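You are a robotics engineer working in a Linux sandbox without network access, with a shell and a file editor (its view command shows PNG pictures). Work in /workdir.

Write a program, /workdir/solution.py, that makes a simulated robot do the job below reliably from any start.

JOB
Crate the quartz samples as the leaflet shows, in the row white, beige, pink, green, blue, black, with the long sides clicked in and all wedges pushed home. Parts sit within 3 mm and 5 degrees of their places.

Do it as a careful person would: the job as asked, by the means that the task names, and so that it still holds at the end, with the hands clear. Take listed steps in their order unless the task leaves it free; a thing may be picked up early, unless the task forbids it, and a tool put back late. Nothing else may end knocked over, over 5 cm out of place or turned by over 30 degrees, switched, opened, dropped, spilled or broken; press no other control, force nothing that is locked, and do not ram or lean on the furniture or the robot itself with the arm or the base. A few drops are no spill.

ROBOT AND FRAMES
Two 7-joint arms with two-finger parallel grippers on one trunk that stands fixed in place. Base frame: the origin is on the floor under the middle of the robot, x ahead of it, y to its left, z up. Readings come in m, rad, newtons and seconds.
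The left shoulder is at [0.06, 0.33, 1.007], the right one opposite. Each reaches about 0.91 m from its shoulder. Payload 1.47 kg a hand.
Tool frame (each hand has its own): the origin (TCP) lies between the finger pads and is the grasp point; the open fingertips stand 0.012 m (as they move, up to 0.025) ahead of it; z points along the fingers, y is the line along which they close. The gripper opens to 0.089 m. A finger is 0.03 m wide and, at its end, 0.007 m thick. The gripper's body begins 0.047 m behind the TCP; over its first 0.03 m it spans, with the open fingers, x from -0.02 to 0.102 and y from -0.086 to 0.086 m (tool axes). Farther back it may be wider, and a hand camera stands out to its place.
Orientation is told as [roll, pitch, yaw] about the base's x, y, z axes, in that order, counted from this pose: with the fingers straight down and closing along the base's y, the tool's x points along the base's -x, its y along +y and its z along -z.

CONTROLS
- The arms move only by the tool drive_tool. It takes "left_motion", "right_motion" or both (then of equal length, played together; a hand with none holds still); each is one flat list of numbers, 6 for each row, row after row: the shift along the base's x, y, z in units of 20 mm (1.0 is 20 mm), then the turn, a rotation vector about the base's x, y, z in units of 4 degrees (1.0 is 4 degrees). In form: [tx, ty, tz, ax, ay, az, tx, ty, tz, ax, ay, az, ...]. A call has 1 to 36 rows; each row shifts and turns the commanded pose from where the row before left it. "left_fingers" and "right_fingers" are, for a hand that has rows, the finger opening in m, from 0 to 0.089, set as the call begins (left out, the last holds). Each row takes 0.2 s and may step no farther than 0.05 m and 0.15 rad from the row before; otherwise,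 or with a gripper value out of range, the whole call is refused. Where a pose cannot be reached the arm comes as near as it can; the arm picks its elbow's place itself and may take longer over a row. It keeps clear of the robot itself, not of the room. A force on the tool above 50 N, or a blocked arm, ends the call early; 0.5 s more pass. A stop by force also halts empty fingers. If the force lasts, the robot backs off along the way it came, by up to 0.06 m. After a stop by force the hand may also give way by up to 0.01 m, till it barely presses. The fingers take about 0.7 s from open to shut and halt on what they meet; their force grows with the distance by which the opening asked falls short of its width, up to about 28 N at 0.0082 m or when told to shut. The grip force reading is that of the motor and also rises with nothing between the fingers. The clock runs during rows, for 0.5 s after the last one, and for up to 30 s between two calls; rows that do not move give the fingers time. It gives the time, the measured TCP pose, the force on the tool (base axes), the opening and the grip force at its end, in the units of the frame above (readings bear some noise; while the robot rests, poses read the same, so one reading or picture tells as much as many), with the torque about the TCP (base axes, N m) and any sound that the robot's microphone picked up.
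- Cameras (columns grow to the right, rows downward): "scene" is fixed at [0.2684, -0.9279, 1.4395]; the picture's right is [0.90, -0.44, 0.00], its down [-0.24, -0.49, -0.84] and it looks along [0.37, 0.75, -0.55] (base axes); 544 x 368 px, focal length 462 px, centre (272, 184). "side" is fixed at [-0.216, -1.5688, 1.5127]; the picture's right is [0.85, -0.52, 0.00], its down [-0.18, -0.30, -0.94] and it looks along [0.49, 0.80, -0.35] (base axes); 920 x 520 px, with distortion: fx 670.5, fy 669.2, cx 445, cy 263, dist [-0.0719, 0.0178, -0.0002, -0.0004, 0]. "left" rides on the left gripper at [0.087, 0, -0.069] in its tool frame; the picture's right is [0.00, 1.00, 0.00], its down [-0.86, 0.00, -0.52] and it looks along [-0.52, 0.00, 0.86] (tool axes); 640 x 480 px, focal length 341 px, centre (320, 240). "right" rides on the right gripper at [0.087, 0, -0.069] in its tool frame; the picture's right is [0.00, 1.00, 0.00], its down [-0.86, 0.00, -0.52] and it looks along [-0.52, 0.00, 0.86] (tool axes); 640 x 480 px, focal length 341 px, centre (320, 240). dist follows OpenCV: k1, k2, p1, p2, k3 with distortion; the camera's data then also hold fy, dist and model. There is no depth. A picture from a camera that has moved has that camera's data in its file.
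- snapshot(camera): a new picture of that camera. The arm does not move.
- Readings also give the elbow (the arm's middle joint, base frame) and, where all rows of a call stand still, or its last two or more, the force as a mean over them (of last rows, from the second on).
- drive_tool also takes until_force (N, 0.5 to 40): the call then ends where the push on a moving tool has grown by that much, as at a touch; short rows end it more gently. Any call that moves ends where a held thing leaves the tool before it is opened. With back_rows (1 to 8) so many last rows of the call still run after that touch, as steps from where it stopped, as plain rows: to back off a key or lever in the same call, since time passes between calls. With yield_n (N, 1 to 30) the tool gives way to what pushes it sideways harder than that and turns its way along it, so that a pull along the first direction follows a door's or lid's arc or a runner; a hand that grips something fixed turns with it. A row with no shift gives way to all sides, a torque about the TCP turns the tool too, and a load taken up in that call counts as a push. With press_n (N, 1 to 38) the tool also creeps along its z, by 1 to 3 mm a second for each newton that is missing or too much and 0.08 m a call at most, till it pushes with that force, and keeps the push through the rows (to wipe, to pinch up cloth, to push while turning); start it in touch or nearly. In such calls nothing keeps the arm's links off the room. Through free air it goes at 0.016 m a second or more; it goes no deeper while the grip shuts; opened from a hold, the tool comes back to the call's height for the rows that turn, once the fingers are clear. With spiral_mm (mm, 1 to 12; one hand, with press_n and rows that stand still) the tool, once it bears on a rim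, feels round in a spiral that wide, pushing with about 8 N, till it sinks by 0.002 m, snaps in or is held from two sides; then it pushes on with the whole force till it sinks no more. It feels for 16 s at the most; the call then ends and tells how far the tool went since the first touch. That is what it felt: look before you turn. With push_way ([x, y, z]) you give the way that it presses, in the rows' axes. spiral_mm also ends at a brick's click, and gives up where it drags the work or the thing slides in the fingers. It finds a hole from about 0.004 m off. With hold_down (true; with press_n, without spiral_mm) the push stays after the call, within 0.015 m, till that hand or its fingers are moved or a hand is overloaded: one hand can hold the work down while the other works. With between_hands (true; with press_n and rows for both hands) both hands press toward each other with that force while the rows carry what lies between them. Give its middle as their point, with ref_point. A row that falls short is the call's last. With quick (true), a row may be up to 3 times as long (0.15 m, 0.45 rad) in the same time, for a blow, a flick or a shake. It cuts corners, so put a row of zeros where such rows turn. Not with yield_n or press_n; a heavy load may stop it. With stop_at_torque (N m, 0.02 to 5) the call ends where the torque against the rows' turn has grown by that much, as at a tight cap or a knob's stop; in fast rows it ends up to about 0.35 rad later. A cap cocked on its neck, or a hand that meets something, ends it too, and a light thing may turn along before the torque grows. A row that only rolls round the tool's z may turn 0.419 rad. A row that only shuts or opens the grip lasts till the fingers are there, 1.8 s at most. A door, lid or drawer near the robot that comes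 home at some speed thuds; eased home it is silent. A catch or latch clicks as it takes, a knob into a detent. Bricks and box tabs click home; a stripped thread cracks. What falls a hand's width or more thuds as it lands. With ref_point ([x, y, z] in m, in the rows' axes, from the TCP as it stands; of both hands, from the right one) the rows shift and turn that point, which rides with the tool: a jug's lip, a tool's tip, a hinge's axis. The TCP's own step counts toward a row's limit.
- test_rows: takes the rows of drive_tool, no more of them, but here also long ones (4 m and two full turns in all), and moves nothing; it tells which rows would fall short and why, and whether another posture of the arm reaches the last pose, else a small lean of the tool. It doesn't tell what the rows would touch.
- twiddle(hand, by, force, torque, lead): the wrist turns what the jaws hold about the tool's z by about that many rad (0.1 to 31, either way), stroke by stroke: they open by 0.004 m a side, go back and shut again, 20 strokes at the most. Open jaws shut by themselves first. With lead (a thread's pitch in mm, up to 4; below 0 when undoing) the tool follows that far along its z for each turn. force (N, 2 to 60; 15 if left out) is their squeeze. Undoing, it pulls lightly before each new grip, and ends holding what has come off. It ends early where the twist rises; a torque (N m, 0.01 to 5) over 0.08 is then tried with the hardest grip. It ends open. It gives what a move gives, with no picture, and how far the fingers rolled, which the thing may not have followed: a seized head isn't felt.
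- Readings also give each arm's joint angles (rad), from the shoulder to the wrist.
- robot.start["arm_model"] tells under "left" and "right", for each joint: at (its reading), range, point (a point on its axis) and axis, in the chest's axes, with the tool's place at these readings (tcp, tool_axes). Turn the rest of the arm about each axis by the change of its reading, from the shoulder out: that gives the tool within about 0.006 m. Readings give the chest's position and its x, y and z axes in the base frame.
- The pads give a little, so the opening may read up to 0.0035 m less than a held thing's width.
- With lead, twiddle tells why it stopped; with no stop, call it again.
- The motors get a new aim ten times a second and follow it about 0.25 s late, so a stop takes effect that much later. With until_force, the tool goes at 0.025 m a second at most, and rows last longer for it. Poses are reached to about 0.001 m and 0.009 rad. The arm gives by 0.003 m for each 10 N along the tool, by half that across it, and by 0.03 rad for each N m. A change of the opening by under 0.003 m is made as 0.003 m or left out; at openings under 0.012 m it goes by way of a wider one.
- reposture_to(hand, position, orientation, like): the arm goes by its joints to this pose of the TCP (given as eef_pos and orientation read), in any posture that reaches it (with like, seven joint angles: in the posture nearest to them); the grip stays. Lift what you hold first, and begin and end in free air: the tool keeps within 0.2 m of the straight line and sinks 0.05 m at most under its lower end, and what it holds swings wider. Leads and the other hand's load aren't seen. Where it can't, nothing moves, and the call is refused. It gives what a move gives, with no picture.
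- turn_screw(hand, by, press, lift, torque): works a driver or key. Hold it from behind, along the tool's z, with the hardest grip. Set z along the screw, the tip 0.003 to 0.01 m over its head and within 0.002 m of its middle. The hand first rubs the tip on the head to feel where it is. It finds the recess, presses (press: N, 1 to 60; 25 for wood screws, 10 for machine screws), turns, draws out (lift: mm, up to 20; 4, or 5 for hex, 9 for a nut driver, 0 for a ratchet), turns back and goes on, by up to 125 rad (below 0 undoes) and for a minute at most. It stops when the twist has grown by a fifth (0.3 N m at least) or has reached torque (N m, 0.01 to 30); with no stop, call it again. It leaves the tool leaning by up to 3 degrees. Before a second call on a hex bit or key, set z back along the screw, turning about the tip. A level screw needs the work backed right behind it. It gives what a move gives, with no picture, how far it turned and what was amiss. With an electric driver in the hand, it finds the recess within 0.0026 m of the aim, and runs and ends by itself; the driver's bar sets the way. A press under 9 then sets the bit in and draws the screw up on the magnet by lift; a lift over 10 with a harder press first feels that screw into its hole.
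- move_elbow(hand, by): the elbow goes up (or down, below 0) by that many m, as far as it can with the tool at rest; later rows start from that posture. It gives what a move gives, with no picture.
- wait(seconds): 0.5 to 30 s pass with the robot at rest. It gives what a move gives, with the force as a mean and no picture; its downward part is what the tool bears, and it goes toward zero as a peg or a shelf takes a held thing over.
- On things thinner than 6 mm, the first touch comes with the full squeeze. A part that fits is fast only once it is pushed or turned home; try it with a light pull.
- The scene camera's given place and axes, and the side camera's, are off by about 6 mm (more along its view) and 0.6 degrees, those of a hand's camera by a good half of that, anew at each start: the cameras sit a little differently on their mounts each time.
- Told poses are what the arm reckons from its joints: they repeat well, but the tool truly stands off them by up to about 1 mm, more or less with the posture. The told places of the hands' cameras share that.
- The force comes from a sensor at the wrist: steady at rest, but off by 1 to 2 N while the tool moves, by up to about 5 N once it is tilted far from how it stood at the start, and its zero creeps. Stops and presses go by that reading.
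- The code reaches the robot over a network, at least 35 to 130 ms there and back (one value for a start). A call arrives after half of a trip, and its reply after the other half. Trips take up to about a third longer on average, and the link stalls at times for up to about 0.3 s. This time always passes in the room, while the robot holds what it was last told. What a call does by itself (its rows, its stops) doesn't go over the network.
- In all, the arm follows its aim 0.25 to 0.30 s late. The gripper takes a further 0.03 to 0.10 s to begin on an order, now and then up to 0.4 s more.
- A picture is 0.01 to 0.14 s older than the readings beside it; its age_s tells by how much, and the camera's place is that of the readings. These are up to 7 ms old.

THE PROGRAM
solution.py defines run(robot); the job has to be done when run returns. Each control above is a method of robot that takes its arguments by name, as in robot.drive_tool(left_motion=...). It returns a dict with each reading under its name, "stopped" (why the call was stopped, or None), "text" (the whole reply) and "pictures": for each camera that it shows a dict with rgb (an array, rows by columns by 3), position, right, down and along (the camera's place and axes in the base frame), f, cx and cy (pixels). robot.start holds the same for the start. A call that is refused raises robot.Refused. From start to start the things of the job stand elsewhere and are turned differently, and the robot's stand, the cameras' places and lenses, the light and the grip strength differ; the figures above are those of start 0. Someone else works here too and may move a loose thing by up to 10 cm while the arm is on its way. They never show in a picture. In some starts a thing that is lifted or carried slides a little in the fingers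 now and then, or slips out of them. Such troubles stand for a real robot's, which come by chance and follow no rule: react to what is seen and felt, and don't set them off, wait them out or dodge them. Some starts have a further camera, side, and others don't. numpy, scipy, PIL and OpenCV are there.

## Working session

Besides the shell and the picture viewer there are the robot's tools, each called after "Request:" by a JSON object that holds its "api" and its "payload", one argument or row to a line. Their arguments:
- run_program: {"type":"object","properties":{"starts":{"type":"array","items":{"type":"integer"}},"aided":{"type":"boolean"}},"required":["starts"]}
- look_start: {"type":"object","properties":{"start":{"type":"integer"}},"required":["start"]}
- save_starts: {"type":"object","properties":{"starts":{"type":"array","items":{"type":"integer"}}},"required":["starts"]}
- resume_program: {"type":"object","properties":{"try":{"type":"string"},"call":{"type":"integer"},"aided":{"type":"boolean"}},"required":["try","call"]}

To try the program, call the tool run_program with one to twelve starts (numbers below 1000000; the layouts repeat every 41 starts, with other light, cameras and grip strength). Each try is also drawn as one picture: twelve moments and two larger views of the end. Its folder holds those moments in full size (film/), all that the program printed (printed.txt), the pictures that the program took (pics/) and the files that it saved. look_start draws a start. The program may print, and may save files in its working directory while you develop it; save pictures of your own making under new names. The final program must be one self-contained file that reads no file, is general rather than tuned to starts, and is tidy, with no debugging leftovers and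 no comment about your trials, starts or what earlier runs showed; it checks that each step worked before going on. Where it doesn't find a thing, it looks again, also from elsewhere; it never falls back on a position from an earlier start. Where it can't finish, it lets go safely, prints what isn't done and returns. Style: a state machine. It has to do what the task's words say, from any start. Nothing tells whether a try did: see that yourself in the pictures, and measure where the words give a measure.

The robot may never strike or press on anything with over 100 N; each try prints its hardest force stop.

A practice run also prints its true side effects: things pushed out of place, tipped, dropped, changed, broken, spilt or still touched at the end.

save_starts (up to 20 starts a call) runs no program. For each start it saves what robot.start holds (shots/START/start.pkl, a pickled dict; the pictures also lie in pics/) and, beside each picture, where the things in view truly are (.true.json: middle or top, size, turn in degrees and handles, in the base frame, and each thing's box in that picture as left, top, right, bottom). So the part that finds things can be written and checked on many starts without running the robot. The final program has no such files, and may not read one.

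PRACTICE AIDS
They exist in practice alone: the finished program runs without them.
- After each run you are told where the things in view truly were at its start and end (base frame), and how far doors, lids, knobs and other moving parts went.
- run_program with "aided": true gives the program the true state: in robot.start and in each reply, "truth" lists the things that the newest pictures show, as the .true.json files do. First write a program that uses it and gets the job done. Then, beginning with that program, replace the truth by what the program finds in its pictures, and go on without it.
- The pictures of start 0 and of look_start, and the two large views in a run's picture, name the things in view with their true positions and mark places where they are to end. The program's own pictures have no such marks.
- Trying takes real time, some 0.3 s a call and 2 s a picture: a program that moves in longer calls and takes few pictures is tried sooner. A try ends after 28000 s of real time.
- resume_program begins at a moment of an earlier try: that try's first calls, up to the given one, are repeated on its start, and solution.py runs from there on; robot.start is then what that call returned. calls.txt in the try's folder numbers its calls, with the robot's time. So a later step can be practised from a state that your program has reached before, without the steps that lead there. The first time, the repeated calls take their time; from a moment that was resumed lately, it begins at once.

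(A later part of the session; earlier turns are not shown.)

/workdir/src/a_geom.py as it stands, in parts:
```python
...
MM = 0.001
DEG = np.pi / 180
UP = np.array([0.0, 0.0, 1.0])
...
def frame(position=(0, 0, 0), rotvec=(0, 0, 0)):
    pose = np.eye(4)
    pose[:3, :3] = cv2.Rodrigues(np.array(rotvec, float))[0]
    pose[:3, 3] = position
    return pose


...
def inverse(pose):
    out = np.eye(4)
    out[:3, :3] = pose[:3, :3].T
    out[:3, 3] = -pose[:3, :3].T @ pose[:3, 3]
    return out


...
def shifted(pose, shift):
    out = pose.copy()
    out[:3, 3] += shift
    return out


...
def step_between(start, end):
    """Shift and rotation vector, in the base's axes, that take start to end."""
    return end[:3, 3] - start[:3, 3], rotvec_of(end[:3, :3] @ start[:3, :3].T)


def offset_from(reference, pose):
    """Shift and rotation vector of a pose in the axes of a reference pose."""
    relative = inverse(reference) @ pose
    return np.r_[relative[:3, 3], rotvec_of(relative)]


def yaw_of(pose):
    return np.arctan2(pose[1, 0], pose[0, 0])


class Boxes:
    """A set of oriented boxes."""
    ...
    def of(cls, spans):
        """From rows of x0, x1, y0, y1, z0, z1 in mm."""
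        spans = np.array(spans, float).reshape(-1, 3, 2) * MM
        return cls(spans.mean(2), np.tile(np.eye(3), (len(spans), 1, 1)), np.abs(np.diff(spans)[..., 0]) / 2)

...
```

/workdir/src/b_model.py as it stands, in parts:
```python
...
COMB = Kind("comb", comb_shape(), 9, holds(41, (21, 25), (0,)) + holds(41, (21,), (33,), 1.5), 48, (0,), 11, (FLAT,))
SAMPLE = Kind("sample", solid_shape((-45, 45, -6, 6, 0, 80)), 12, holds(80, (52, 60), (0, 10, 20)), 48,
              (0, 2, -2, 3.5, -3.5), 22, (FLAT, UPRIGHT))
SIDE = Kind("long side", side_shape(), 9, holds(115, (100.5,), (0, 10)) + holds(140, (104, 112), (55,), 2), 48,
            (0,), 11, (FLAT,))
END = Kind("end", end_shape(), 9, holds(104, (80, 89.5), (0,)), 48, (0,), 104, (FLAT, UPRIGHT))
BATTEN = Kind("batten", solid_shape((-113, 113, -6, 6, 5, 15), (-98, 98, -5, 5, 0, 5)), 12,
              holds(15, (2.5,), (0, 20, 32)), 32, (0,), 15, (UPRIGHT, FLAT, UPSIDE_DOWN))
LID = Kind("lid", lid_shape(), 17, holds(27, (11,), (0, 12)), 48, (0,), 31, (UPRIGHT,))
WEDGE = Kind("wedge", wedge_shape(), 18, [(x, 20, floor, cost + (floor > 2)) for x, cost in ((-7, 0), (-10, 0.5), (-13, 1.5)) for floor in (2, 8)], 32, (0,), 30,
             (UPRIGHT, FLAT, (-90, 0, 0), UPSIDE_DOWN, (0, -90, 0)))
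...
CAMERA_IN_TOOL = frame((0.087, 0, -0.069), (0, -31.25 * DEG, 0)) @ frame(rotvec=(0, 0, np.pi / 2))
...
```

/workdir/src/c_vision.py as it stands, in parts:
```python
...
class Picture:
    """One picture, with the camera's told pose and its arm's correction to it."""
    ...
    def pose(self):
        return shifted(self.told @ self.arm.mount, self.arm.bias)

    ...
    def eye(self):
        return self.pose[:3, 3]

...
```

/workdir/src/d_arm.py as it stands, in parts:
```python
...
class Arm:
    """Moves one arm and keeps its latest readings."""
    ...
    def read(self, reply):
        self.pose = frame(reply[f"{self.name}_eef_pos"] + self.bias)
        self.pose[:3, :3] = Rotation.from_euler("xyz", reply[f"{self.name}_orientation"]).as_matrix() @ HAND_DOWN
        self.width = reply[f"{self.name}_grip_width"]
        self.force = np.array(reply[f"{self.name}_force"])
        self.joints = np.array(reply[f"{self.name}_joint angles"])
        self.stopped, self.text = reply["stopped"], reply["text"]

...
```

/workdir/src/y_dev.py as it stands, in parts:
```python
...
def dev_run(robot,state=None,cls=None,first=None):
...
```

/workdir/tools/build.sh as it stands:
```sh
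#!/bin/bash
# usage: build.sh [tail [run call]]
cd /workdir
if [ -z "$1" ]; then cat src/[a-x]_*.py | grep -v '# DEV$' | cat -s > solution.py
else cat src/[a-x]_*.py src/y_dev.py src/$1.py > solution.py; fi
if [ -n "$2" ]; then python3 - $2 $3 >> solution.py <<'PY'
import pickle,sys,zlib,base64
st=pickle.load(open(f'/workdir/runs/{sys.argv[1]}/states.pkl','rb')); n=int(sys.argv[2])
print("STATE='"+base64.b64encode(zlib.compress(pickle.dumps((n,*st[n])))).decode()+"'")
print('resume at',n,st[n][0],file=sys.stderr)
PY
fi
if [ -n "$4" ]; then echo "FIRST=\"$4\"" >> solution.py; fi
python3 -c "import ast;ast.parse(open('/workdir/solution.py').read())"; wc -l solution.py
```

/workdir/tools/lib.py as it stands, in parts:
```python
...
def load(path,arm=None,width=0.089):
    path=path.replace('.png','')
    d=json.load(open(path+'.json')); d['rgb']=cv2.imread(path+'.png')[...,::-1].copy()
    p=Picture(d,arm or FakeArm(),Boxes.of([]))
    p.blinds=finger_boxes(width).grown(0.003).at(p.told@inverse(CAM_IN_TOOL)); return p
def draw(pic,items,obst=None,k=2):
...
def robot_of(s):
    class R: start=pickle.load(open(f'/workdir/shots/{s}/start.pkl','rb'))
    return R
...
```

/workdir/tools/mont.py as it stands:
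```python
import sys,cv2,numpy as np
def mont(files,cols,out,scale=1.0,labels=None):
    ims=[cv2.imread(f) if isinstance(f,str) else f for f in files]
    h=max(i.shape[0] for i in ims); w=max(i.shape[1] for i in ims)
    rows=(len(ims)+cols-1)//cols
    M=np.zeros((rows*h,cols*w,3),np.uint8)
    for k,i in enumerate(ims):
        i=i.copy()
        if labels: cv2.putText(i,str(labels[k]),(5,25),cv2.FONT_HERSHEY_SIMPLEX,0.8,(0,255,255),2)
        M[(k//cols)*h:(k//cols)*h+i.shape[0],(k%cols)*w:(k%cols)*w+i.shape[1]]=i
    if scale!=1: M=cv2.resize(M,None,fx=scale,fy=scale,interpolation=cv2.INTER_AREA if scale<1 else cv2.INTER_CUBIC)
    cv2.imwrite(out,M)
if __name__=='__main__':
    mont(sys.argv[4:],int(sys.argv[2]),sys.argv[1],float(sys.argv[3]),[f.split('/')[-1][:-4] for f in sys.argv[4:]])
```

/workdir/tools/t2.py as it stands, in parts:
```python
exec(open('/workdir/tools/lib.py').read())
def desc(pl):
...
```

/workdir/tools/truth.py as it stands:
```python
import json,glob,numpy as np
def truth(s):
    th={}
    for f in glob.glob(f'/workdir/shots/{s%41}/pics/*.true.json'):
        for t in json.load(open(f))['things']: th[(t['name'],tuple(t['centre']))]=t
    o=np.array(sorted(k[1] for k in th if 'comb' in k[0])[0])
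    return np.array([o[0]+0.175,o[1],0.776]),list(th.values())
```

```bash
cd /workdir; grep -n snapshot runs/013_start3/calls.txt | tail -34 | cut -c1-120; sed -n 100,135p runs/013_start3/printed.txt | cut -c1-150 >/dev/null; grep -n "far long side" -A32 runs/013_start3/printed.txt | cut -c1-210 | head -60
```

```text
58:58 133.9 s snapshot
64:64 158.9 s snapshot
66:66 165.4 s snapshot
72:72 175.0 s snapshot
77:77 181.1 s snapshot
81:81 191.9 s snapshot
87:87 204.5 s snapshot
92:92 211.2 s snapshot
96:96 223.2 s snapshot
102:102 235.6 s snapshot
107:107 242.5 s snapshot
111:111 252.3 s snapshot
117:117 265.3 s snapshot
122:122 272.0 s snapshot
125:125 277.4 s snapshot
131:131 290.5 s snapshot
136:136 297.4 s snapshot
138:138 301.8 s snapshot
145:145 315.4 s snapshot
150:150 322.4 s snapshot
152:152 326.8 s snapshot
158:158 338.8 s snapshot
163:163 345.8 s snapshot
167:167 354.4 s snapshot
175:175 371.9 s snapshot
186:186 395.5 s snapshot
188:188 401.0 s snapshot
196:196 418.0 s snapshot
207:207 478.0 s snapshot
222:222 547.1 s snapshot
224:224 552.7 s snapshot
230:230 565.3 s snapshot
242:242 616.3 s snapshot
254:254 679.3 s snapshot
154:===== far long side: left tilt24 lean0 tw0 x-6 z128 open33 cost1.1 real 120
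155-   #164 t=350.8 r rows=17  pos=[ 548. -561. 1070.] F=[0.0, 0.1, -0.1] w=17.5 g=0.0 J=[ -1  12 -28  88   7  80  -7] 
156-   #165 t=351.8 move_elbow pos=[ 550.7  559.  1070.9] left J=[ 15  15 -48  87  13  81 -10] None
157-   #166 t=354.3 l rows=9 fingers=0.033 pos=[572.2 375.2 929.1] F=[0.5, 0.4, 1.1] w=32.4 g=0.0 J=[ 30  -3 -35 135   3  23  -8] 
158-   fit part [-0.7  0.2  0.2  0.  -0.  -0. ] share 0.78 n 162 doubt [0.1 0.2 0.2 0.2 0.  0.1]
159--- grip
160-   #168 t=355.7 l rows=3  pos=[584.  375.3 902. ] F=[0.7, 0.7, 1.0] w=32.4 g=0.0 J=[ 30   4 -34 134  11  19 -14] 
161-   #169 t=357.6 l rows=6 force=4 pos=[597.  375.8 875.9] F=[0.5, 0.3, 0.8] w=32.4 g=0.1 J=[ 26  10 -30 132  23  17 -23] 
162-   #170 t=359.2 l rows=3 fingers=0.0 pos=[597.  375.8 875.9] F=[0.2, 0.6, 0.9] w=9.2 g=27.6 J=[ 26  10 -30 132  22  17 -23] 
163-   #171 t=360.7 l rows=4  pos=[596.7 375.5 903.4] F=[0.5, 0.6, -0.7] w=8.8 g=27.5 J=[ 28   6 -33 131  15  20 -17] 
164--- carry
165-   #172 t=361.7 move_elbow pos=[596.7 375.6 903.1] left J=[ 28   6 -33 131  15  20 -17] None
166-   #173 t=370.1 l rows=36  pos=[690.   67.2 930.4] F=[0.4, 0.8, -1.0] w=8.8 g=28.0 J=[ 29  41 -20  71  37  68 -89] 
167-   #174 t=371.8 l rows=5  pos=[682.5  26.8 916.8] F=[0.0, 0.7, -1.3] w=8.8 g=27.7 J=[ 31  43 -18  69  38  66 -87] 
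168-   fit part [-3.2  1.5  0.  -0.   1.9 -0.1] share 0.56 n 71 doubt [0.1 0.2 1.2 0.2 0.5 0.2]
169-   fit crate [-0.3 -0.1 -0.6  0.   0.   0.1] share 0.65 n 187 doubt [0.2 0.1 0.3 0.  0.  0.1] crate-station [ 0.9  2.5 -0.3 -0.3]
170--- lower
171-   #176 t=373.1 l rows=2  pos=[679.8  28.1 910.8] F=[0.3, 0.8, -0.9] w=8.8 g=28.3 J=[ 30  42 -17  72  40  65 -89] 
172-   at [ 1.  -0.8 16.6 -0.3 -0.3 -0.2]
173-   #177 t=374.6 l rows=4 force=5 pos=[680.6  28.3 903.7] F=[0.2, 0.9, 0.1] w=8.8 g=28.0 J=[ 29  43 -16  72  41  64 -90] stopped in row 4 (left): FORCE
174-   at [ 1.1  0.2  9.5 -0.1 -0.5 -0.3]
175-   at [ 1.1  0.2  9.5 -0.1 -0.5 -0.3]
176-   at [ 1.1  0.2  9.5 -0.1 -0.5 -0.3]
177-   #178 t=375.8 l rows=3 force=5 pos=[679.9  28.2 903.8] F=[0.2, 1.3, 0.2] w=9.2 g=28.5 J=[ 29  42 -16  73  40  64 -90] stopped in row 3 (left): FORCE
178-   at [ 0.7  0.3  9.6  0.2 -0.2 -0.4]
179-   #179 t=384.7 l rows=2 n=9 mm=3 way=[ 0  0 -1] pos=[679.2  29.6 898.9] F=[0.2, 0.1, 1.1] w=8.8 g=27.8 J=[ 29  42 -16  73  39  63 -89] the left tool went since the first touch: [-0.0011, 0.001, -0.0047] | 
180-   at [-2.9 -0.6  4.6  0.1  0.7 -0.2]
181-   at [-2.9 -0.6  4.6  0.1  0.7 -0.2]
182-   #180 t=386.1 l rows=2 force=5 pos=[679.5  27.5 896.6] F=[-0.2, -1.8, 1.0] w=8.8 g=28.0 J=[ 29  42 -15  73  39  63 -89] stopped in row 2 (left): FORCE
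183-   at [-1.4  0.2  2.3  0.3  1.  -0.3]
184-   at [-1.4  0.2  2.3  0.3  1.  -0.3]
185--- click_in
186-   #181 t=388.0 l rows=6 n=16 n=2 way=[ 0  0 -1] pos=[679.8  26.5 895. ] F=[-2.0, -0.4, 13.4] w=9.2 g=27.6 J=[ 29  43 -15  73  39  62 -89] 
```

```bash
cd /workdir; cat > tools/st.py <<'EOF'
exec(open('/workdir/tools/lib.py').read())
import io,re,types
class Upk(pickle.Unpickler):
    def persistent_load(s,i): return None if i=='robot' else {k.name:k for k in (COMB,SAMPLE,SIDE,END,BATTEN,LID,WEDGE)}[i[1:]]
    def find_class(s,m,n): return globals()[n] if m=='devmod' else super().find_class(m,n)
def rd(run): return glob.glob(f'/workdir/runs/{run}*')[0]
def state(run,n):
    st=pickle.load(open(rd(run)+'/states.pkl','rb')); return types.SimpleNamespace(name=st[n][0],**Upk(io.BytesIO(st[n][1])).load())
def pic_at(run,n,job,width=None):
    snaps=[int(l.split()[0]) for l in open(rd(run)+'/calls.txt') if 'snapshot' in l]
    files=[f for f in sorted(glob.glob(rd(run)+'/pics/*.png')) if '/000_' not in f]
    files.sort(key=lambda f:int(f.split('/')[-1].split('_')[0]))
    f=dict(zip(snaps[::-1],files[::-1]))[n]
    arm=[a for a in job.arms if a.name in f.split('/')[-1]][0]
    return load(f,arm,arm.width if width is None else width)
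def mmdeg(v): return (np.array(v)/np.repeat([MM,DEG],3)).round(2)
EOF
cat > tools/t10.py <<'EOF'
exec(open('/workdir/tools/st.py').read())
ims=[]
for pre,n in((171,175),(192,196),(228,230)):
    a=state('013',pre); b=state('013',n); pic=pic_at('013',n,b); arm=b.plan.arm; part=b.plan.part
    guess=arm.pose@inverse(a.plan.arm.grasp)
    print(arm.name,mmdeg(offset_from(np.eye(4),arm.mount)), (inverse(guess)@pic.pose)[:3,3]*1000)
    ims.append(draw(pic,[(part.kind.shape,guess)],k=3)[:1300,800:1130])
    ims.append(draw(pic,[(part.kind.shape,part.pose,(255,0,0))],k=3)[:1300,800:1130])
cv2.imwrite('/tmp/a.png',np.hstack(ims))
EOF
python3 tools/t10.py
```

```text
left [-1.1   3.68 -0.31  0.15  0.    0.06] [ 42.3055   2.7962 228.2219]
left [-1.1   3.68 -0.31  0.15  0.    0.06] [ 84.9803   2.3649 185.4867]
left [-1.1   3.68 -0.31  0.15  0.    0.06] [ 58.8679   1.2421 207.4205]
```

View /tmp/a.png

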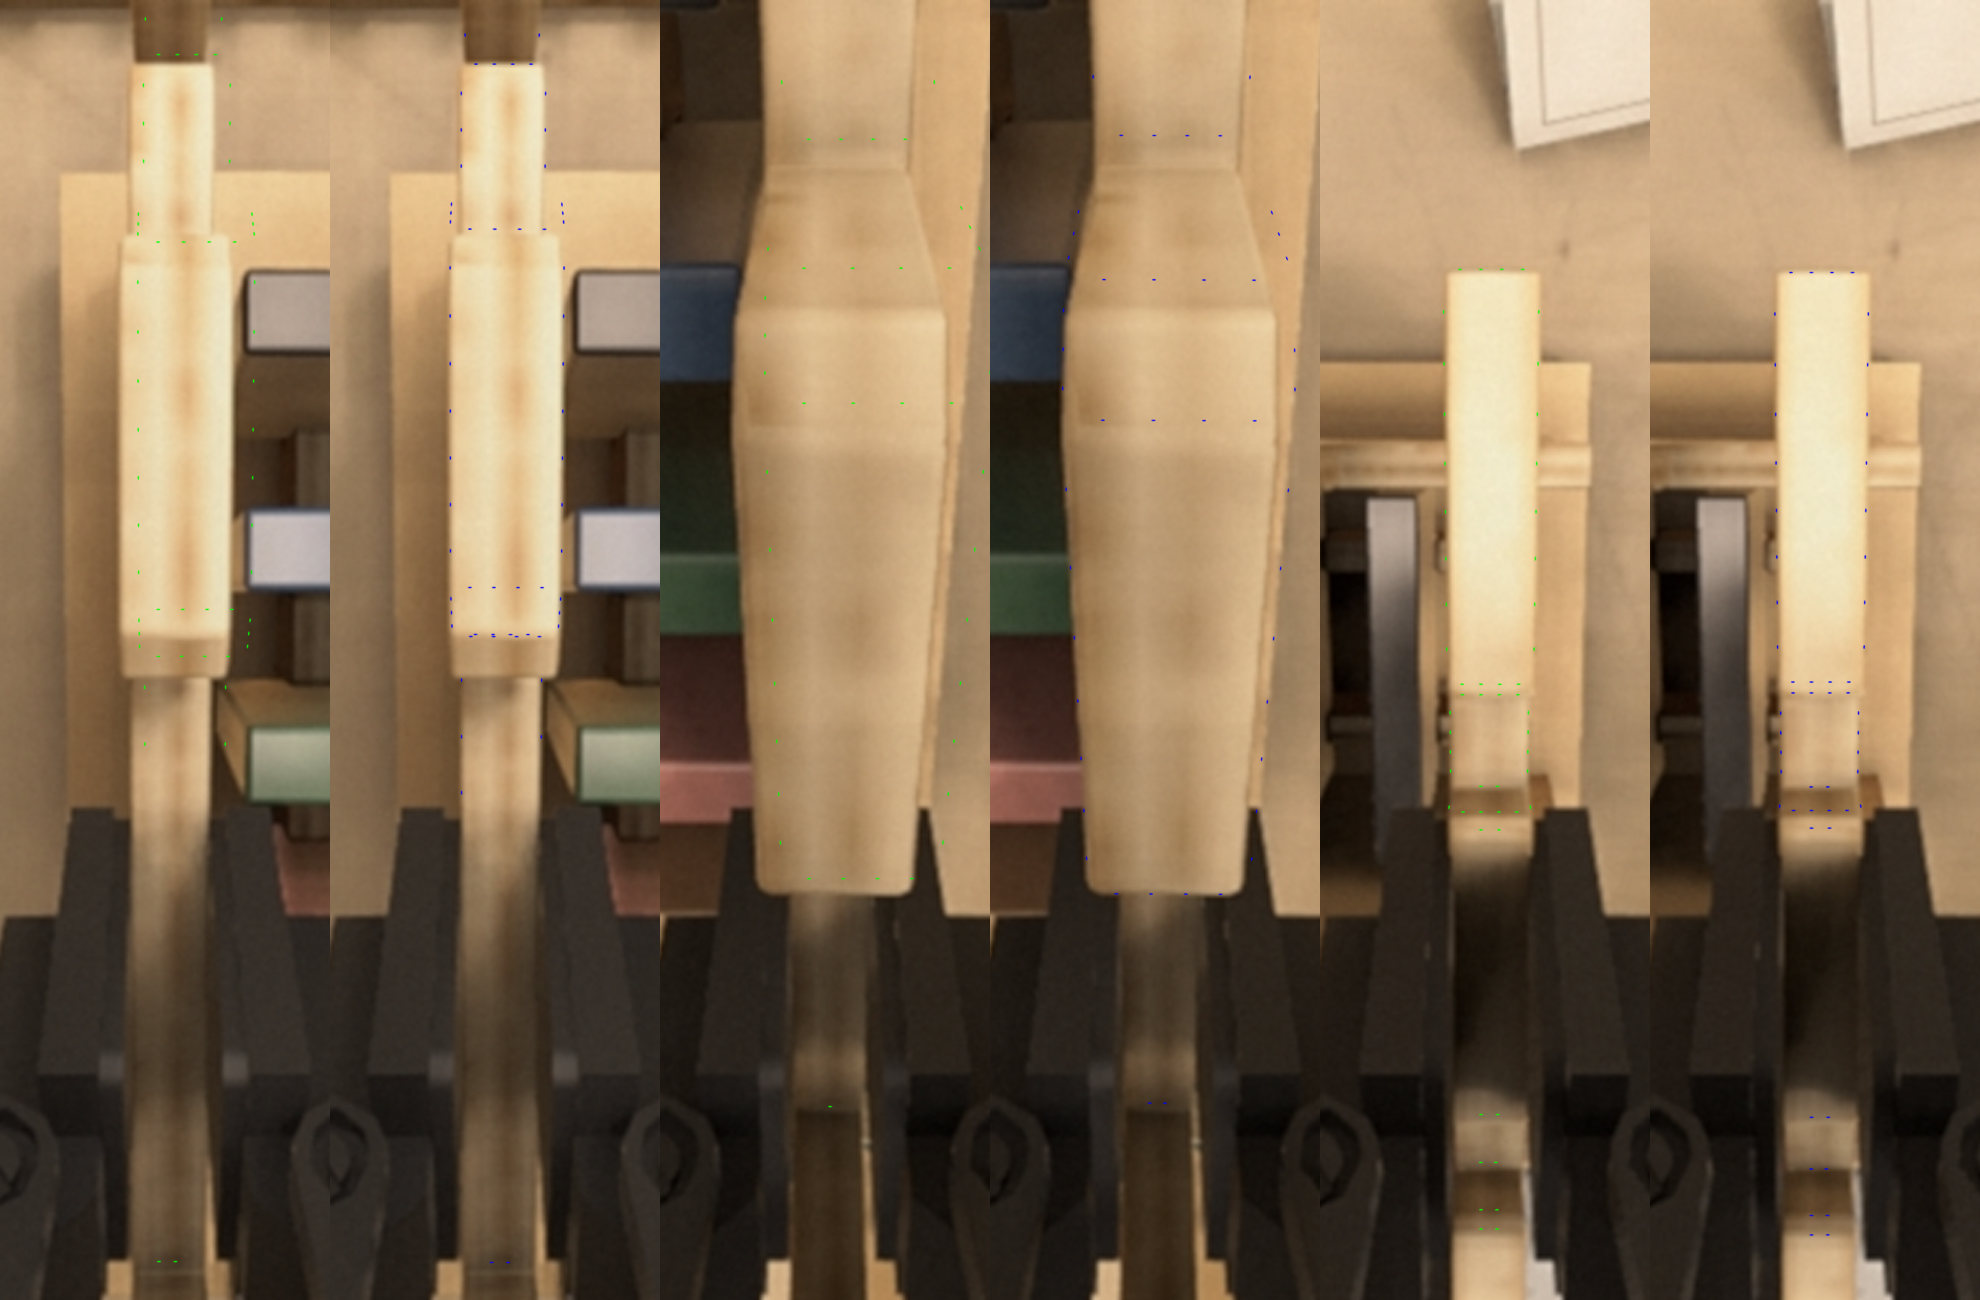

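```bash
cd /workdir; cat > tools/t10.py <<'EOF'
exec(open('/workdir/tools/st.py').read())
R=robot_of(3).start; 
class RR: start=R
A=Arm(RR,'left'); p0=load('/workdir/runs/011_start3/pics/000_left.png'); CIT=inverse(A.pose)@p0.told; print(mmdeg(offset_from(CAMERA_IN_TOOL,CIT)))
ims=[]
for pre,n in((171,175),(192,196),(205,207),(228,230),(85,87),(100,102),(115,117),(129,131)):
    a=state('013',pre); b=state('013',n); pic=pic_at('013',n,b); arm=b.plan.arm; part=b.plan.part
    tool=shifted(pic.told@inverse(CIT),arm.bias); print(n,mmdeg(offset_from(arm.pose,tool)))
    guess=tool@inverse(a.plan.arm.grasp)
    if n in(175,196,230): ims.append(draw(pic,[(part.kind.shape,guess,(255,0,0))],k=3)[:1400,800:1130])
cv2.imwrite('/tmp/a.png',np.hstack(ims))
EOF
python3 tools/t10.py
```

```text
[ 0.57  1.53  0.26  0.1  -0.09  0.02]
175 [ 0.79 -2.08  0.18 -0.04  0.03 -0.09]
196 [ 1.08 -1.56  0.22 -0.13  0.06 -0.07]
207 [ 0.66 -1.72 -0.09 -0.12  0.03 -0.05]
230 [ 2.46 -0.38  0.04 -0.14 -0.05 -0.11]
87 [ 1.87 -1.53  0.24 -0.1  -0.03 -0.04]
102 [ 2.43 -0.92  0.23 -0.1  -0.07 -0.07]
117 [ 1.76 -1.05  0.17 -0.1   0.   -0.07]
131 [ 1.35 -1.27  0.07 -0.11 -0.01 -0.07]
```

View /tmp/a.png

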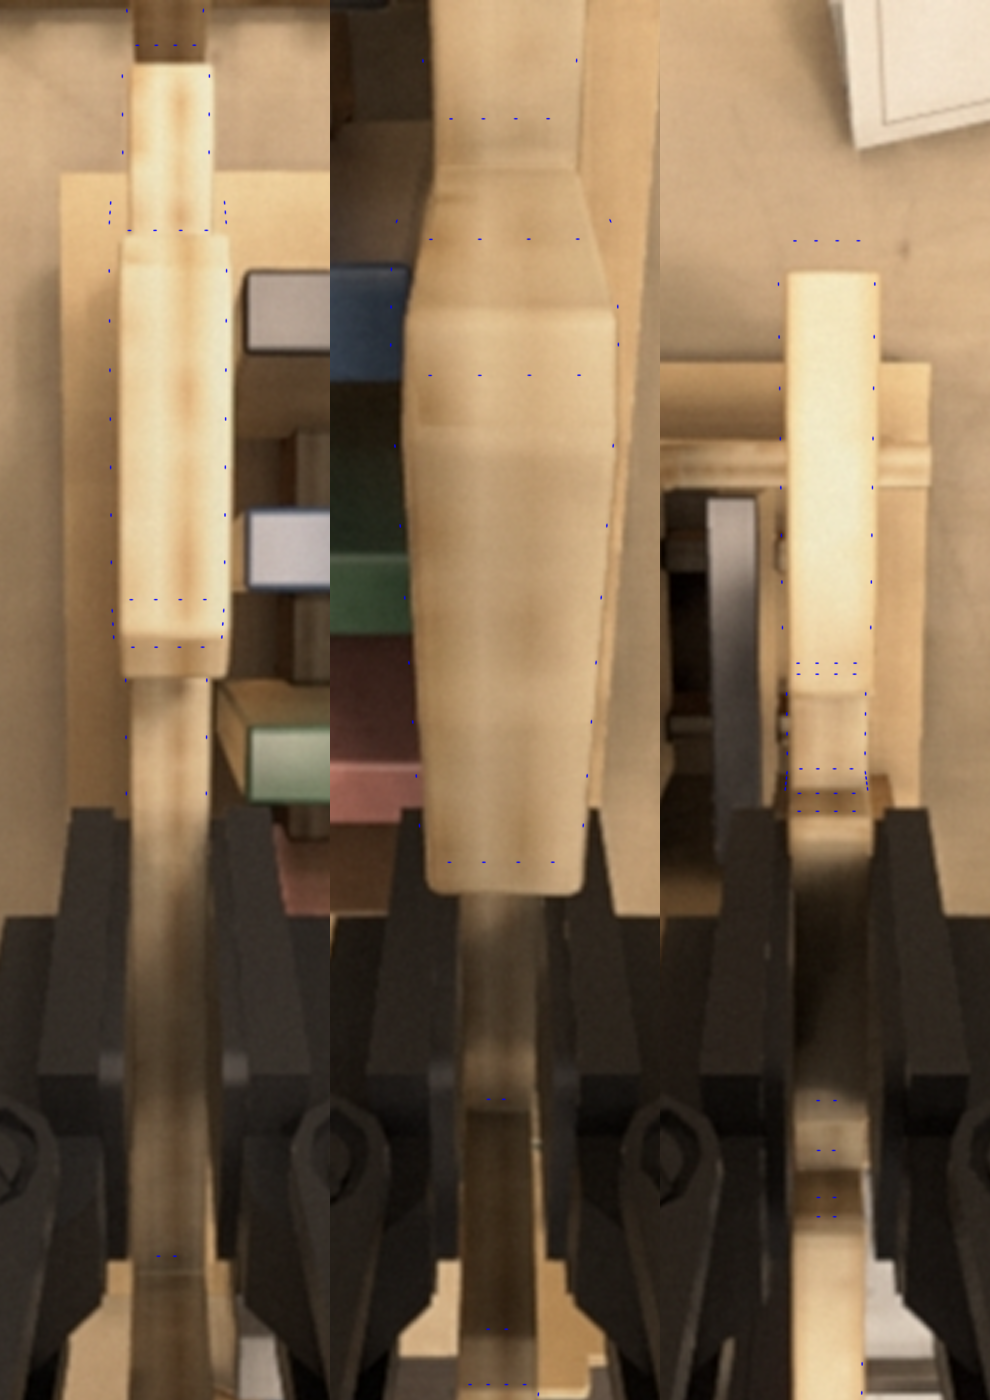

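```bash
cd /workdir; cat src/z_run.py; cat > src/z_exp1.py <<'EOF'
class J(DevJob):
    def lower(s):
        arm=s.plan.arm; R=s.robot.robot
        def show(tag,r):
            arm.read(r); t=''
            if r['pictures'].get('left'):
                p=Picture(r['pictures']['left'],arm,Boxes.of([])); t=f"cam {mmdeg(offset_from(arm.pose@CAMERA_IN_TOOL,shifted(p.told,arm.bias)))} age {r['pictures']['left'].get('age_s')}"
            print(tag,r['clock'],mmdeg(offset_from(ref,arm.pose)),r['left_force'],t)
        ref=arm.pose.copy()
        r=R.snapshot(camera='left'); print(r.keys(),r['text'][:600]); show('snap',r)
        for k in range(2): show('wait',R.wait(seconds=0.5)); show('snap',R.snapshot(camera='left'))
        ref=shifted(ref,0.02*UP)
        for d in([0,0,0.02],[0.01,0,0],[0,0,0],[0,0,0],[-0.01,0,0],[0,0,0],[0,0.01,0],[0,0,0],[0,-0.01,0],[0.0005,0,0],[0.0005,0,0],[0.0005,0,0],[-0.0005,0,0],[-0.0005,0,0],[-0.0005,0,0],[0,0,0],[0,0,0]):
            r=R.drive_tool(left_motion=list(np.array(d)/0.02)+[0,0,0]); arm.read(r); print(d,r['clock'],(arm.pose[:3,3]-ref[:3,3])*1000,step_between(ref,arm.pose)[1]/DEG)
            r=R.snapshot(camera='left'); arm.read(r); p=Picture(r['pictures']['left'],arm,Boxes.of([]))
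            print('      snap',(arm.pose[:3,3]-ref[:3,3])*1000,mmdeg(offset_from(arm.pose@CAMERA_IN_TOOL,shifted(p.told,arm.bias))))
def run(robot): dev_run(robot,globals().get('STATE'),J,globals().get('FIRST'))
EOF
tools/build.sh z_exp1 013_start3 175
```

```text
def run(robot):
    dev_run(robot,globals().get('STATE'),first=globals().get('FIRST'))
1884 solution.pyresume at 175 lower
```

Request:
{"api": "resume_program", "payload": {
  "try": "013_start3",
  "call": 175
}}

```text
start 3: the program crashed; ended at 372 s after 1 calls; force stops 0; side effects: cr side0 is still touched; picture: runs/014_start3/film.png
truly, at the start (base frame, m): notched comb middle [0.45, 0.02, 0.766], turned -90.0 degrees; short crate end middle [0.512, 0.33, 0.798], turned 0.0 degrees; padded batten middle [0.787, 0.077, 0.747], turned -88.0 degrees; notched comb middle [0.494, 0.02, 0.766], turned -90.0 degrees; short crate end middle [0.688, 0.33, 0.798], turned 0.0 degrees; padded batten middle [0.644, 0.23, 0.747], turned -25.0 degrees; white quartz sample middle [0.625, -0.195, 0.786], turned -90.0 degrees; beige quartz sample middle [0.475, -0.195, 0.786], turned -90.0 degrees; pink quartz sample middle [0.725, -0.195, 0.786], turned -90.0 degrees; green quartz sample middle [0.525, -0.195, 0.786], turned -90.0 degrees; blue quartz sample middle [0.675, -0.195, 0.786], turned -90.0 degrees; black quartz sample middle [0.575, -0.195, 0.786], turned -90.0 degrees; slotted crate lid middle [0.597, -0.437, 0.753], turned 137.0 degrees; red crate wedge middle [0.725, 0.499, 0.75], turned -68.0 degrees; red crate wedge middle [0.494, 0.165, 0.75], turned 14.0 degrees; red crate wedge middle [0.417, -0.043, 0.75], turned -9.0 degrees
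truly, at the end (base frame, m): notched comb middle [0.6, 0.023, 0.785], turned -90.0 degrees; short crate end middle [0.512, 0.33, 0.798], turned 0.0 degrees; padded batten middle [0.757, 0.268, 0.747], turned 0.0 degrees; notched comb middle [0.652, 0.022, 0.785], turned 90.0 degrees; short crate end middle [0.688, 0.33, 0.798], turned 0.0 degrees; padded batten middle [0.573, 0.258, 0.747], turned -25.0 degrees; white quartz sample middle [0.627, 0.105, 0.824], turned 179.0 degrees; beige quartz sample middle [0.626, 0.072, 0.824], turned 0.0 degrees; pink quartz sample middle [0.626, 0.039, 0.824], turned 179.0 degrees; green quartz sample middle [0.626, 0.006, 0.824], turned 179.0 degrees; blue quartz sample middle [0.626, -0.027, 0.824], turned 0.0 degrees; black quartz sample middle [0.626, -0.06, 0.824], turned -1.0 degrees; slotted crate lid middle [0.597, -0.437, 0.753], turned 137.0 degrees; red crate wedge middle [0.725, 0.499, 0.75], turned -68.0 degrees; red crate wedge middle [0.494, 0.165, 0.75], turned 14.0 degrees; red crate wedge middle [0.417, -0.043, 0.75], turned -9.0 degrees
-- lower
dict_keys(['stopped', 'text', 'taken', 'pictures']) taken
real 0.526409387588501
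Traceback (most recent call last):
  File "solution.py", line 1883, in run
    def run(robot): dev_run(robot,globals().get('STATE'),J,globals().get('FIRST'))
                    ~~~~~~~^^^^^^^^^^^^^^^^^^^^^^^^^^^^^^^^^^^^^^^^^^^^^^^^^^^^^^^
  File "solution.py", line 1865, in dev_run
    try: job.run(st)
         ~~~~~~~^^^^
  File "solution.py", line 1516, in run
    state = state()
  File "solution.py", line 1851, in g
    return f()
  File "solution.py", line 1876, in lower
    r=R.snapshot(camera='left'); print(r.keys(),r['text'][:600]); show('snap',r)
                                                                  ~~~~^^^^^^^^^^
  File "solution.py", line 1871, in show
    arm.read(r); t=''
    ~~~~~~~~^^^
  File "solution.py", line 733, in read
    self.pose = frame(reply[f"{self.name}_eef_pos"] + self.bias)
                      ~~~~~^^^^^^^^^^^^^^^^^^^^^^^^
KeyError: 'left_eef_pos'
```

```bash
cd /workdir; cat > src/z_exp1.py <<'EOF'
class J(DevJob):
    def lower(s):
        arm=s.plan.arm; R=s.robot.robot
        def snap():
            d=R.snapshot(camera='left')['pictures']['left']; p=Picture(d,arm,Boxes.of([]))
            return f"cam {mmdeg(offset_from(arm.pose,shifted(p.told,arm.bias)@inverse(CAMERA_IN_TOOL)))} {d.get('age_s')}"
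        ref=arm.pose.copy()
        print(snap())
        for k in range(2): arm.read(R.wait(seconds=0.5)); print('wait',(arm.pose[:3,3]-ref[:3,3])*1000,snap())
        ref=shifted(ref,0.02*UP)
        for d in([0,0,0.02],[0.01,0,0],[0,0,0],[0,0,0],[-0.01,0,0],[0,0,0],[0,0.01,0],[0,0,0],[0,-0.01,0],[0.0005,0,0],[0.0005,0,0],[0.0005,0,0],[-0.0005,0,0],[-0.0005,0,0],[-0.0005,0,0],[0,0,0],[0,0,0]):
            r=R.drive_tool(left_motion=list(np.array(d)/0.02)+[0,0,0]); arm.read(r); print(d,r['clock'],(arm.pose[:3,3]-ref[:3,3])*1000,step_between(ref,arm.pose)[1]/DEG,snap())
        print(r['text'])
def run(robot): dev_run(robot,globals().get('STATE'),J,globals().get('FIRST'))
EOF
tools/build.sh z_exp1 013_start3 175
```

```text
1881 solution.pyresume at 175 lower
```

Request:
{"api": "resume_program", "payload": {
  "try": "013_start3",
  "call": 175
}}

```text
start 3: the program ran to its end; ended at 393 s after 39 calls; force stops 0; side effects: cr side0 is still touched; picture: runs/015_start3/film.png
truly, at the start (base frame, m): notched comb middle [0.45, 0.02, 0.766], turned -90.0 degrees; short crate end middle [0.512, 0.33, 0.798], turned 0.0 degrees; padded batten middle [0.787, 0.077, 0.747], turned -88.0 degrees; notched comb middle [0.494, 0.02, 0.766], turned -90.0 degrees; short crate end middle [0.688, 0.33, 0.798], turned 0.0 degrees; padded batten middle [0.644, 0.23, 0.747], turned -25.0 degrees; white quartz sample middle [0.625, -0.195, 0.786], turned -90.0 degrees; beige quartz sample middle [0.475, -0.195, 0.786], turned -90.0 degrees; pink quartz sample middle [0.725, -0.195, 0.786], turned -90.0 degrees; green quartz sample middle [0.525, -0.195, 0.786], turned -90.0 degrees; blue quartz sample middle [0.675, -0.195, 0.786], turned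 -90.0 degrees; black quartz sample middle [0.575, -0.195, 0.786], turned -90.0 degrees; slotted crate lid middle [0.597, -0.437, 0.753], turned 137.0 degrees; red crate wedge middle [0.725, 0.499, 0.75], turned -68.0 degrees; red crate wedge middle [0.494, 0.165, 0.75], turned 14.0 degrees; red crate wedge middle [0.417, -0.043, 0.75], turned -9.0 degrees
truly, at the end (base frame, m): notched comb middle [0.6, 0.023, 0.785], turned -90.0 degrees; short crate end middle [0.512, 0.33, 0.798], turned 0.0 degrees; padded batten middle [0.757, 0.268, 0.747], turned 0.0 degrees; notched comb middle [0.652, 0.022, 0.785], turned 90.0 degrees; short crate end middle [0.688, 0.33, 0.798], turned 0.0 degrees; padded batten middle [0.573, 0.258, 0.747], turned -25.0 degrees; white quartz sample middle [0.627, 0.105, 0.824], turned 179.0 degrees; beige quartz sample middle [0.626, 0.072, 0.824], turned 0.0 degrees; pink quartz sample middle [0.626, 0.039, 0.824], turned 179.0 degrees; green quartz sample middle [0.626, 0.006, 0.824], turned 179.0 degrees; blue quartz sample middle [0.626, -0.027, 0.824], turned 0.0 degrees; black quartz sample middle [0.626, -0.06, 0.824], turned -1.0 degrees; slotted crate lid middle [0.597, -0.437, 0.753], turned 137.0 degrees; red crate wedge middle [0.725, 0.499, 0.75], turned -68.0 degrees; red crate wedge middle [0.494, 0.165, 0.75], turned 14.0 degrees; red crate wedge middle [0.417, -0.043, 0.75], turned -9.0 degrees
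0.05  0.17 -0.05] 0.026
[0, 0, 0] 377.9 [ 9.6  0.1 -0. ] [0. 0. 0.] cam [-0.39 -1.15 -0.63  0.04  0.11 -0.06] 0.037
[0, 0, 0] 378.9 [9.7 0.1 0.1] [0. 0. 0.] cam [-0.43 -1.06 -0.54  0.04  0.11 -0.06] 0.025
[-0.01, 0, 0] 380.0 [-0.2  0.5 -0.8] [ 0.   -0.    0.11] cam [-0.24 -1.39 -0.67 -0.01  0.12  0.01] 0.034
[0, 0, 0] 381.1 [-0.4  0.3 -0.4] [0. 0. 0.] cam [-0.3  -1.64 -0.8   0.03  0.12 -0.06] 0.042
[0, 0.01, 0] 382.1 [-0.6  9.8  0.4] [-0.06  0.   -0.  ] cam [-0.73 -1.07 -0.13  0.01  0.05 -0.03] 0.027
[0, 0, 0] 383.2 [-0.5  9.9 -0. ] [0. 0. 0.] cam [-0.52 -1.06 -0.38  0.02  0.1  -0.04] 0.045
[0, -0.01, 0] 384.2 [-0.1  0.3 -0.4] [0. 0. 0.] cam [-0.29 -1.4  -0.38  0.03  0.11 -0.09] 0.043
[0.0005, 0, 0] 385.2 [-0.3  0.3 -0.5] [0. 0. 0.] cam [-0.07 -1.54 -0.59  0.03  0.12 -0.06] 0.018
[0.0005, 0, 0] 386.3 [ 0.8 -0.2  0.3] [0. 0. 0.] cam [-0.43 -1.22 -0.54  0.02  0.11 -0.07] 0.016
[0.0005, 0, 0] 387.3 [ 0.7 -0.2 -0. ] [0. 0. 0.] cam [-0.31 -1.31 -0.82  0.02  0.11 -0.07] 0.047
[-0.0005, 0, 0] 388.3 [ 0.9  0.8 -0.3] [0. 0. 0.] cam [-0.3  -1.45 -0.39  0.03  0.1  -0.05] 0.025
[-0.0005, 0, 0] 389.3 [-0.3 -0.1  0.1] [0. 0. 0.] cam [-0.4  -1.42 -0.44  0.02  0.09 -0.06] 0.037
[-0.0005, 0, 0] 390.4 [-0.2  0.   0.3] [0. 0. 0.] cam [-0.43 -1.44 -0.34  0.02  0.1  -0.05] 0.035
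[0, 0, 0] 391.4 [-0.2  0.   0.3] [0. 0. 0.] cam [-0.34 -1.33 -0.3   0.02  0.1  -0.05] 0.039
[0, 0, 0] 392.4 [-0.2  0.   0.3] [0. 0. 0.] cam [-0.43 -1.33 -0.34  0.02  0.1  -0.05] 0.018
clock: 392.4
left_eef_pos: [0.6825, 0.0266, 0.9372]
left_orientation: [-0.005, 0.416, 1.562]
left_force: [0.0, 0.6, -1.2]
left_mean force: [-0.04, 0.69, -1.15]
left_torque: [-0.06, -0.03, -0.01]
left_grip_width: 0.0088
left_grasp_force: 28.2
left_joint angles: [0.524, 0.731, -0.304, 1.176, 0.646, 1.196, -1.496]
left_elbow: [0.27, 0.2271, 1.192]
right_eef_pos: [0.5481, -0.5605, 1.0698]
right_orientation: [-0.016, 0.04, 2.743]
right_force: [0.1, 0.0, 0.0]
right_mean force: [0.19, -0.05, 0.03]
right_torque: [0.0, 0.02, -0.01]
right_grip_width: 0.0175
right_grasp_force: 0.0
right_joint angles: [-0.014, 0.201, -0.497, 1.534, 0.117, 1.393, -0.12]
right_elbow: [0.163, -0.356, 1.2851]
left joints allow a turn about the tool's z of: [1.571, -4.712]
chest position: [0.0001, -0.0001, 1.007]
chest axes: [[1.0, 0.0, 0.0], [0.0, 1.0, 0.0], [0.0, 0.0, 1.0]]
Not done: far long side, near long side, right end, left end, far batten, near batten, lid, far right wedge, far left wedge, near right wedge, near left wedge
real 29.49022912979126
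```

```bash
cd /workdir; cat > tools/t11.py <<'EOF'
exec(open('/workdir/tools/st.py').read())
for s in range(0,12):
    R=robot_of(s)
    out=[]
    for n in('left','right'):
        a=Arm(R,n); p=Picture(R.start['pictures'][n],a,Boxes.of([]))
        sh,tn=step_between(a.pose@CAMERA_IN_TOOL,p.told); out+=[(sh*1000).round(1),(tn/DEG).round(2)]
    print(s,*out)
st=pickle.load(open(rd('013')+'/states.pkl','rb'))
for n in st:
    if st[n][0] in('grip','lower','choose') and n>77:
        b=state('013',n); pic=pic_at('013',n,b); a=pic.arm
        sh,tn=step_between(a.pose@CAMERA_IN_TOOL,shifted(pic.told,a.bias))
        print(n,a.name,(a.pose[:3,3]*1000).round(),round(yaw_of(a.pose)/DEG),(sh*1000).round(1),(tn/DEG).round(2),'tool',(a.pose[:3,:3].T@sh*1000).round(1))
print([(a.bias*1000,mmdeg(offset_from(np.eye(4),a.mount))) for a in b.arms])
EOF
python3 tools/t11.py
```

```text
0 [-0.5 -1.4  0.7] [0.07 0.07 0.07] [ 0.8 -1.3  0.4] [-0.02  0.02  0.04]
1 [ 2.  -0.6  0.9] [0.02 0.09 0.02] [1.4 0.2 0.4] [0.02 0.11 0.02]
2 [ 1.3 -0.2  0.7] [-0.01  0.15  0.07] [ 0.9 -0.1  0.4] [0.04 0.12 0.07]
3 [1.4 0.6 0.6] [-0.07  0.1  -0.06] [1.  0.6 0.4] [0.02 0.14 0.06]
4 [-1.1 -0.   0.6] [-0.01  0.06  0.13] [-0.4 -0.9  0.6] [0.05 0.11 0.12]
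5 [ 0.8 -0.9  0.2] [ 0.03 -0.01  0.03] [1.  0.  0.5] [ 0.01  0.07 -0.  ]
6 [ 1.6 -0.2  0.5] [0.   0.05 0.06] [1.2 0.4 0.5] [-0.    0.12  0.06]
7 [1.5 0.8 0.7] [-0.03  0.12  0.06] [0.3 0.8 0.4] [-0.05  0.15  0.  ]
8 [ 0.1 -1.1  0.6] [-0.03  0.18 -0.03] [ 0.5 -0.7  0.5] [-0.06  0.16 -0.01]
9 [ 1.1 -1.6  0.7] [-0.1   0.14  0.05] [ 1.3 -0.5  0.5] [-0.1   0.15  0.06]
10 [-0.1 -1.4  0.6] [-0.05  0.11 -0.02] [ 0.5 -0.7  0.9] [-0.08  0.17 -0.06]
11 [1.2 0.6 0.7] [-0.02  0.08 -0.06] [0.5 0.8 0.2] [-0.08  0.07 -0.03]
81 right [ 626. -214.  883.] 90 [0.4 0.2 0.2] [ 0.13  0.   -0.  ] tool [ 0.3  0.4 -0.2]
87 right [625. 105. 896.] 0 [0.4 1.1 0.4] [-0.03 -0.07 -0.03] tool [ 0.5 -1.1 -0.3]
92 right [611. 105. 920.] -1 [0.1 0.7 0.2] [-0.01 -0.07  0.05] tool [ 0.1 -0.7 -0.2]
96 left [ 476. -185.  884.] -90 [1.5 1.3 0.3] [-0.15  0.04  0.08] tool [-1.2 -1.5 -0.5]
102 left [626.  72. 894.] 0 [1.  0.6 0.4] [-0.03 -0.03  0.01] tool [ 1.1 -0.6 -0.2]
107 left [617.  72. 921.] 0 [1.1 0.4 0.7] [-0.03 -0.03  0.01] tool [ 1.2 -0.4 -0.5]
111 right [ 728. -205.  884.] 90 [0.6 0.4 0.1] [ 0.03  0.01 -0.08] tool [ 0.4  0.6 -0. ]
117 right [625.  38. 894.] 0 [0.3 0.7 0.4] [-0.04 -0.1   0.  ] tool [ 0.3 -0.7 -0.4]
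122 right [617.  39. 922.] -1 [0.2 0.8 0.1] [-0.02 -0.12  0.02] tool [ 0.2 -0.8 -0.1]
125 right [ 527. -204.  885.] 90 [0.7 0.3 0. ] [0.07 0.02 0.03] tool [0.3 0.7 0. ]
131 right [627.   6. 895.] 0 [-0.1  0.9  0.5] [-0.04 -0.09  0.01] tool [-0.1 -0.9 -0.5]
136 right [620.   4. 922.] -1 [0.2 0.8 0. ] [-0.03 -0.06 -0.02] tool [ 0.2 -0.8 -0. ]
138 right [ 678. -194.  883.] -90 [0.2 1.4 0.3] [-0.19  0.04  0.02] tool [-1.4 -0.2 -0.3]
145 right [627. -27. 893.] -1 [0.2 1.  0.4] [-0.04 -0.14 -0.01] tool [ 0.2 -1.  -0.5]
150 right [627. -28. 921.] 0 [0.1 0.8 0.6] [ 0.   -0.15  0.04] tool [ 0.1 -0.8 -0.6]
152 right [ 577. -195.  883.] -90 [0.5 1.2 0.6] [-0.15 -0.01  0.06] tool [-1.2 -0.5 -0.6]
158 right [626. -60. 893.] -1 [0.2 0.8 0.8] [-0.02 -0.04 -0.01] tool [ 0.2 -0.8 -0.8]
163 right [628. -60. 920.] -1 [0.4 1.  0.4] [-0.04 -0.02 -0.01] tool [ 0.4 -1.  -0.4]
167 left [572. 375. 929.] 0 [1.  0.4 0.7] [-0.05 -0.06  0.06] tool [ 1.2 -0.4 -0.2]
175 left [682.  27. 917.] -91 [1.7 0.8 0.1] [-0.13 -0.01  0.04] tool [-0.7 -1.7 -0.4]
186 left [677.  52. 946.] -90 [1.6 0.7 0.3] [-0.19  0.04  0.03] tool [-0.5 -1.6 -0.6]
188 left [604. 419. 932.] 0 [1.1 0.4 0.8] [-0.09 -0.09  0.02] tool [ 0.9 -0.4 -1. ]
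196 left [574.  32. 913.] -91 [1.3 0.3 0.5] [-0.15  0.06  0.02] tool [-0.4 -1.3 -0.4]
207 left [573.  32. 913.] -90 [1.4 0.7 0.8] [-0.13  0.05  0.  ] tool [-0.8 -1.4 -0.7]
222 left [568.  22. 944.] -90 [1.7 0.6 0.5] [-0.12  0.11  0.07] tool [-0.7 -1.7 -0.4]
224 left [670. 331. 920.] 0 [0.8 0.1 0.4] [ 0.03 -0.08 -0.01] tool [ 0.9 -0.1 -0.1]
230 left [ 621.  -80. 1006.] -1 [0.9 0.1 0.7] [-0.08 -0.05  0.03] tool [ 1.1 -0.1 -0.5]
242 left [ 621.  -80. 1008.] -1 [0.8 0.2 0.9] [ 0.01 -0.15  0.11] tool [ 1.  -0.2 -0.6]
254 left [ 621.  -82. 1004.] -1 [1.1 0.6 0.7] [-0.03 -0.11  0.08] tool [ 1.2 -0.6 -0.3]
[(array([0., 0., 0.]), array([-1.1 ,  3.68, -0.31,  0.15,  0.  ,  0.06])), (array([1.799 , 0.4171, 0.3345]), array([ 0.17, -4.05,  0.42,  0.52, -0.36,  0.18]))]
```

```bash
cd /workdir; cat > tools/t11.py <<'EOF'
exec(open('/workdir/tools/st.py').read())
# exact nominal mount from many pictures
rows=[];ys=[];rot=[]
st=pickle.load(open(rd('013')+'/states.pkl','rb'))
for n in st:
    if st[n][0] in('grip','lower','choose') and n>77:
        b=state('013',n); pic=pic_at('013',n,b); a=pic.arm
        sh,tn=step_between(a.pose@CAMERA_IN_TOOL,shifted(pic.told,a.bias)); k=a.name=='left'
        rows.append(np.c_[a.pose[:3,:3],np.eye(3)*k,np.eye(3)*(1-k)]); ys.append(sh); rot.append(tn)
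A=np.concatenate(rows)
for y,u in((ys,MM),(rot,DEG)):
    y=np.concatenate(y)/u; x=np.linalg.solve(A.T@A+np.diag([0.01]*3+[0.01,0.01,5]*2),A.T@y); print(x.round(2),(y-A@x).std())
M=frame((0.08665,0,-0.0695),(0,-31.35*DEG,0))@frame(rotvec=(0,0,np.pi/2))
ims=[]
for g,pre,n in((167,171,175),(188,192,196),(224,228,230)):
    a=state('013',pre); b=state('013',n); pic=pic_at('013',n,b); arm=b.plan.arm; part=b.plan.part
    c=state('013',g); pk=c.plan.part.pose@a.plan.arm.grasp; grasp=inverse(c.plan.part.pose)@shifted(pk,np.array([1.35,0.45,0])*MM); grasp[1,3]=0
    tool=shifted(pic.told@inverse(M),arm.bias)
    guess=tool@inverse(grasp)
    ims.append(draw(pic,[(part.kind.shape,guess,(255,0,0))],k=3)[:1400,800:1130])
cv2.imwrite('/tmp/a.png',np.hstack(ims))
EOF
python3 tools/t11.py
```

```text
[-0.38 -0.   -0.51  1.48  0.33  0.09  0.58  0.85 -0.09] 0.18235831056561452
[ 0.    0.11 -0.01 -0.03  0.04  0.02 -0.03  0.02 -0.01] 0.03344667345323816
```

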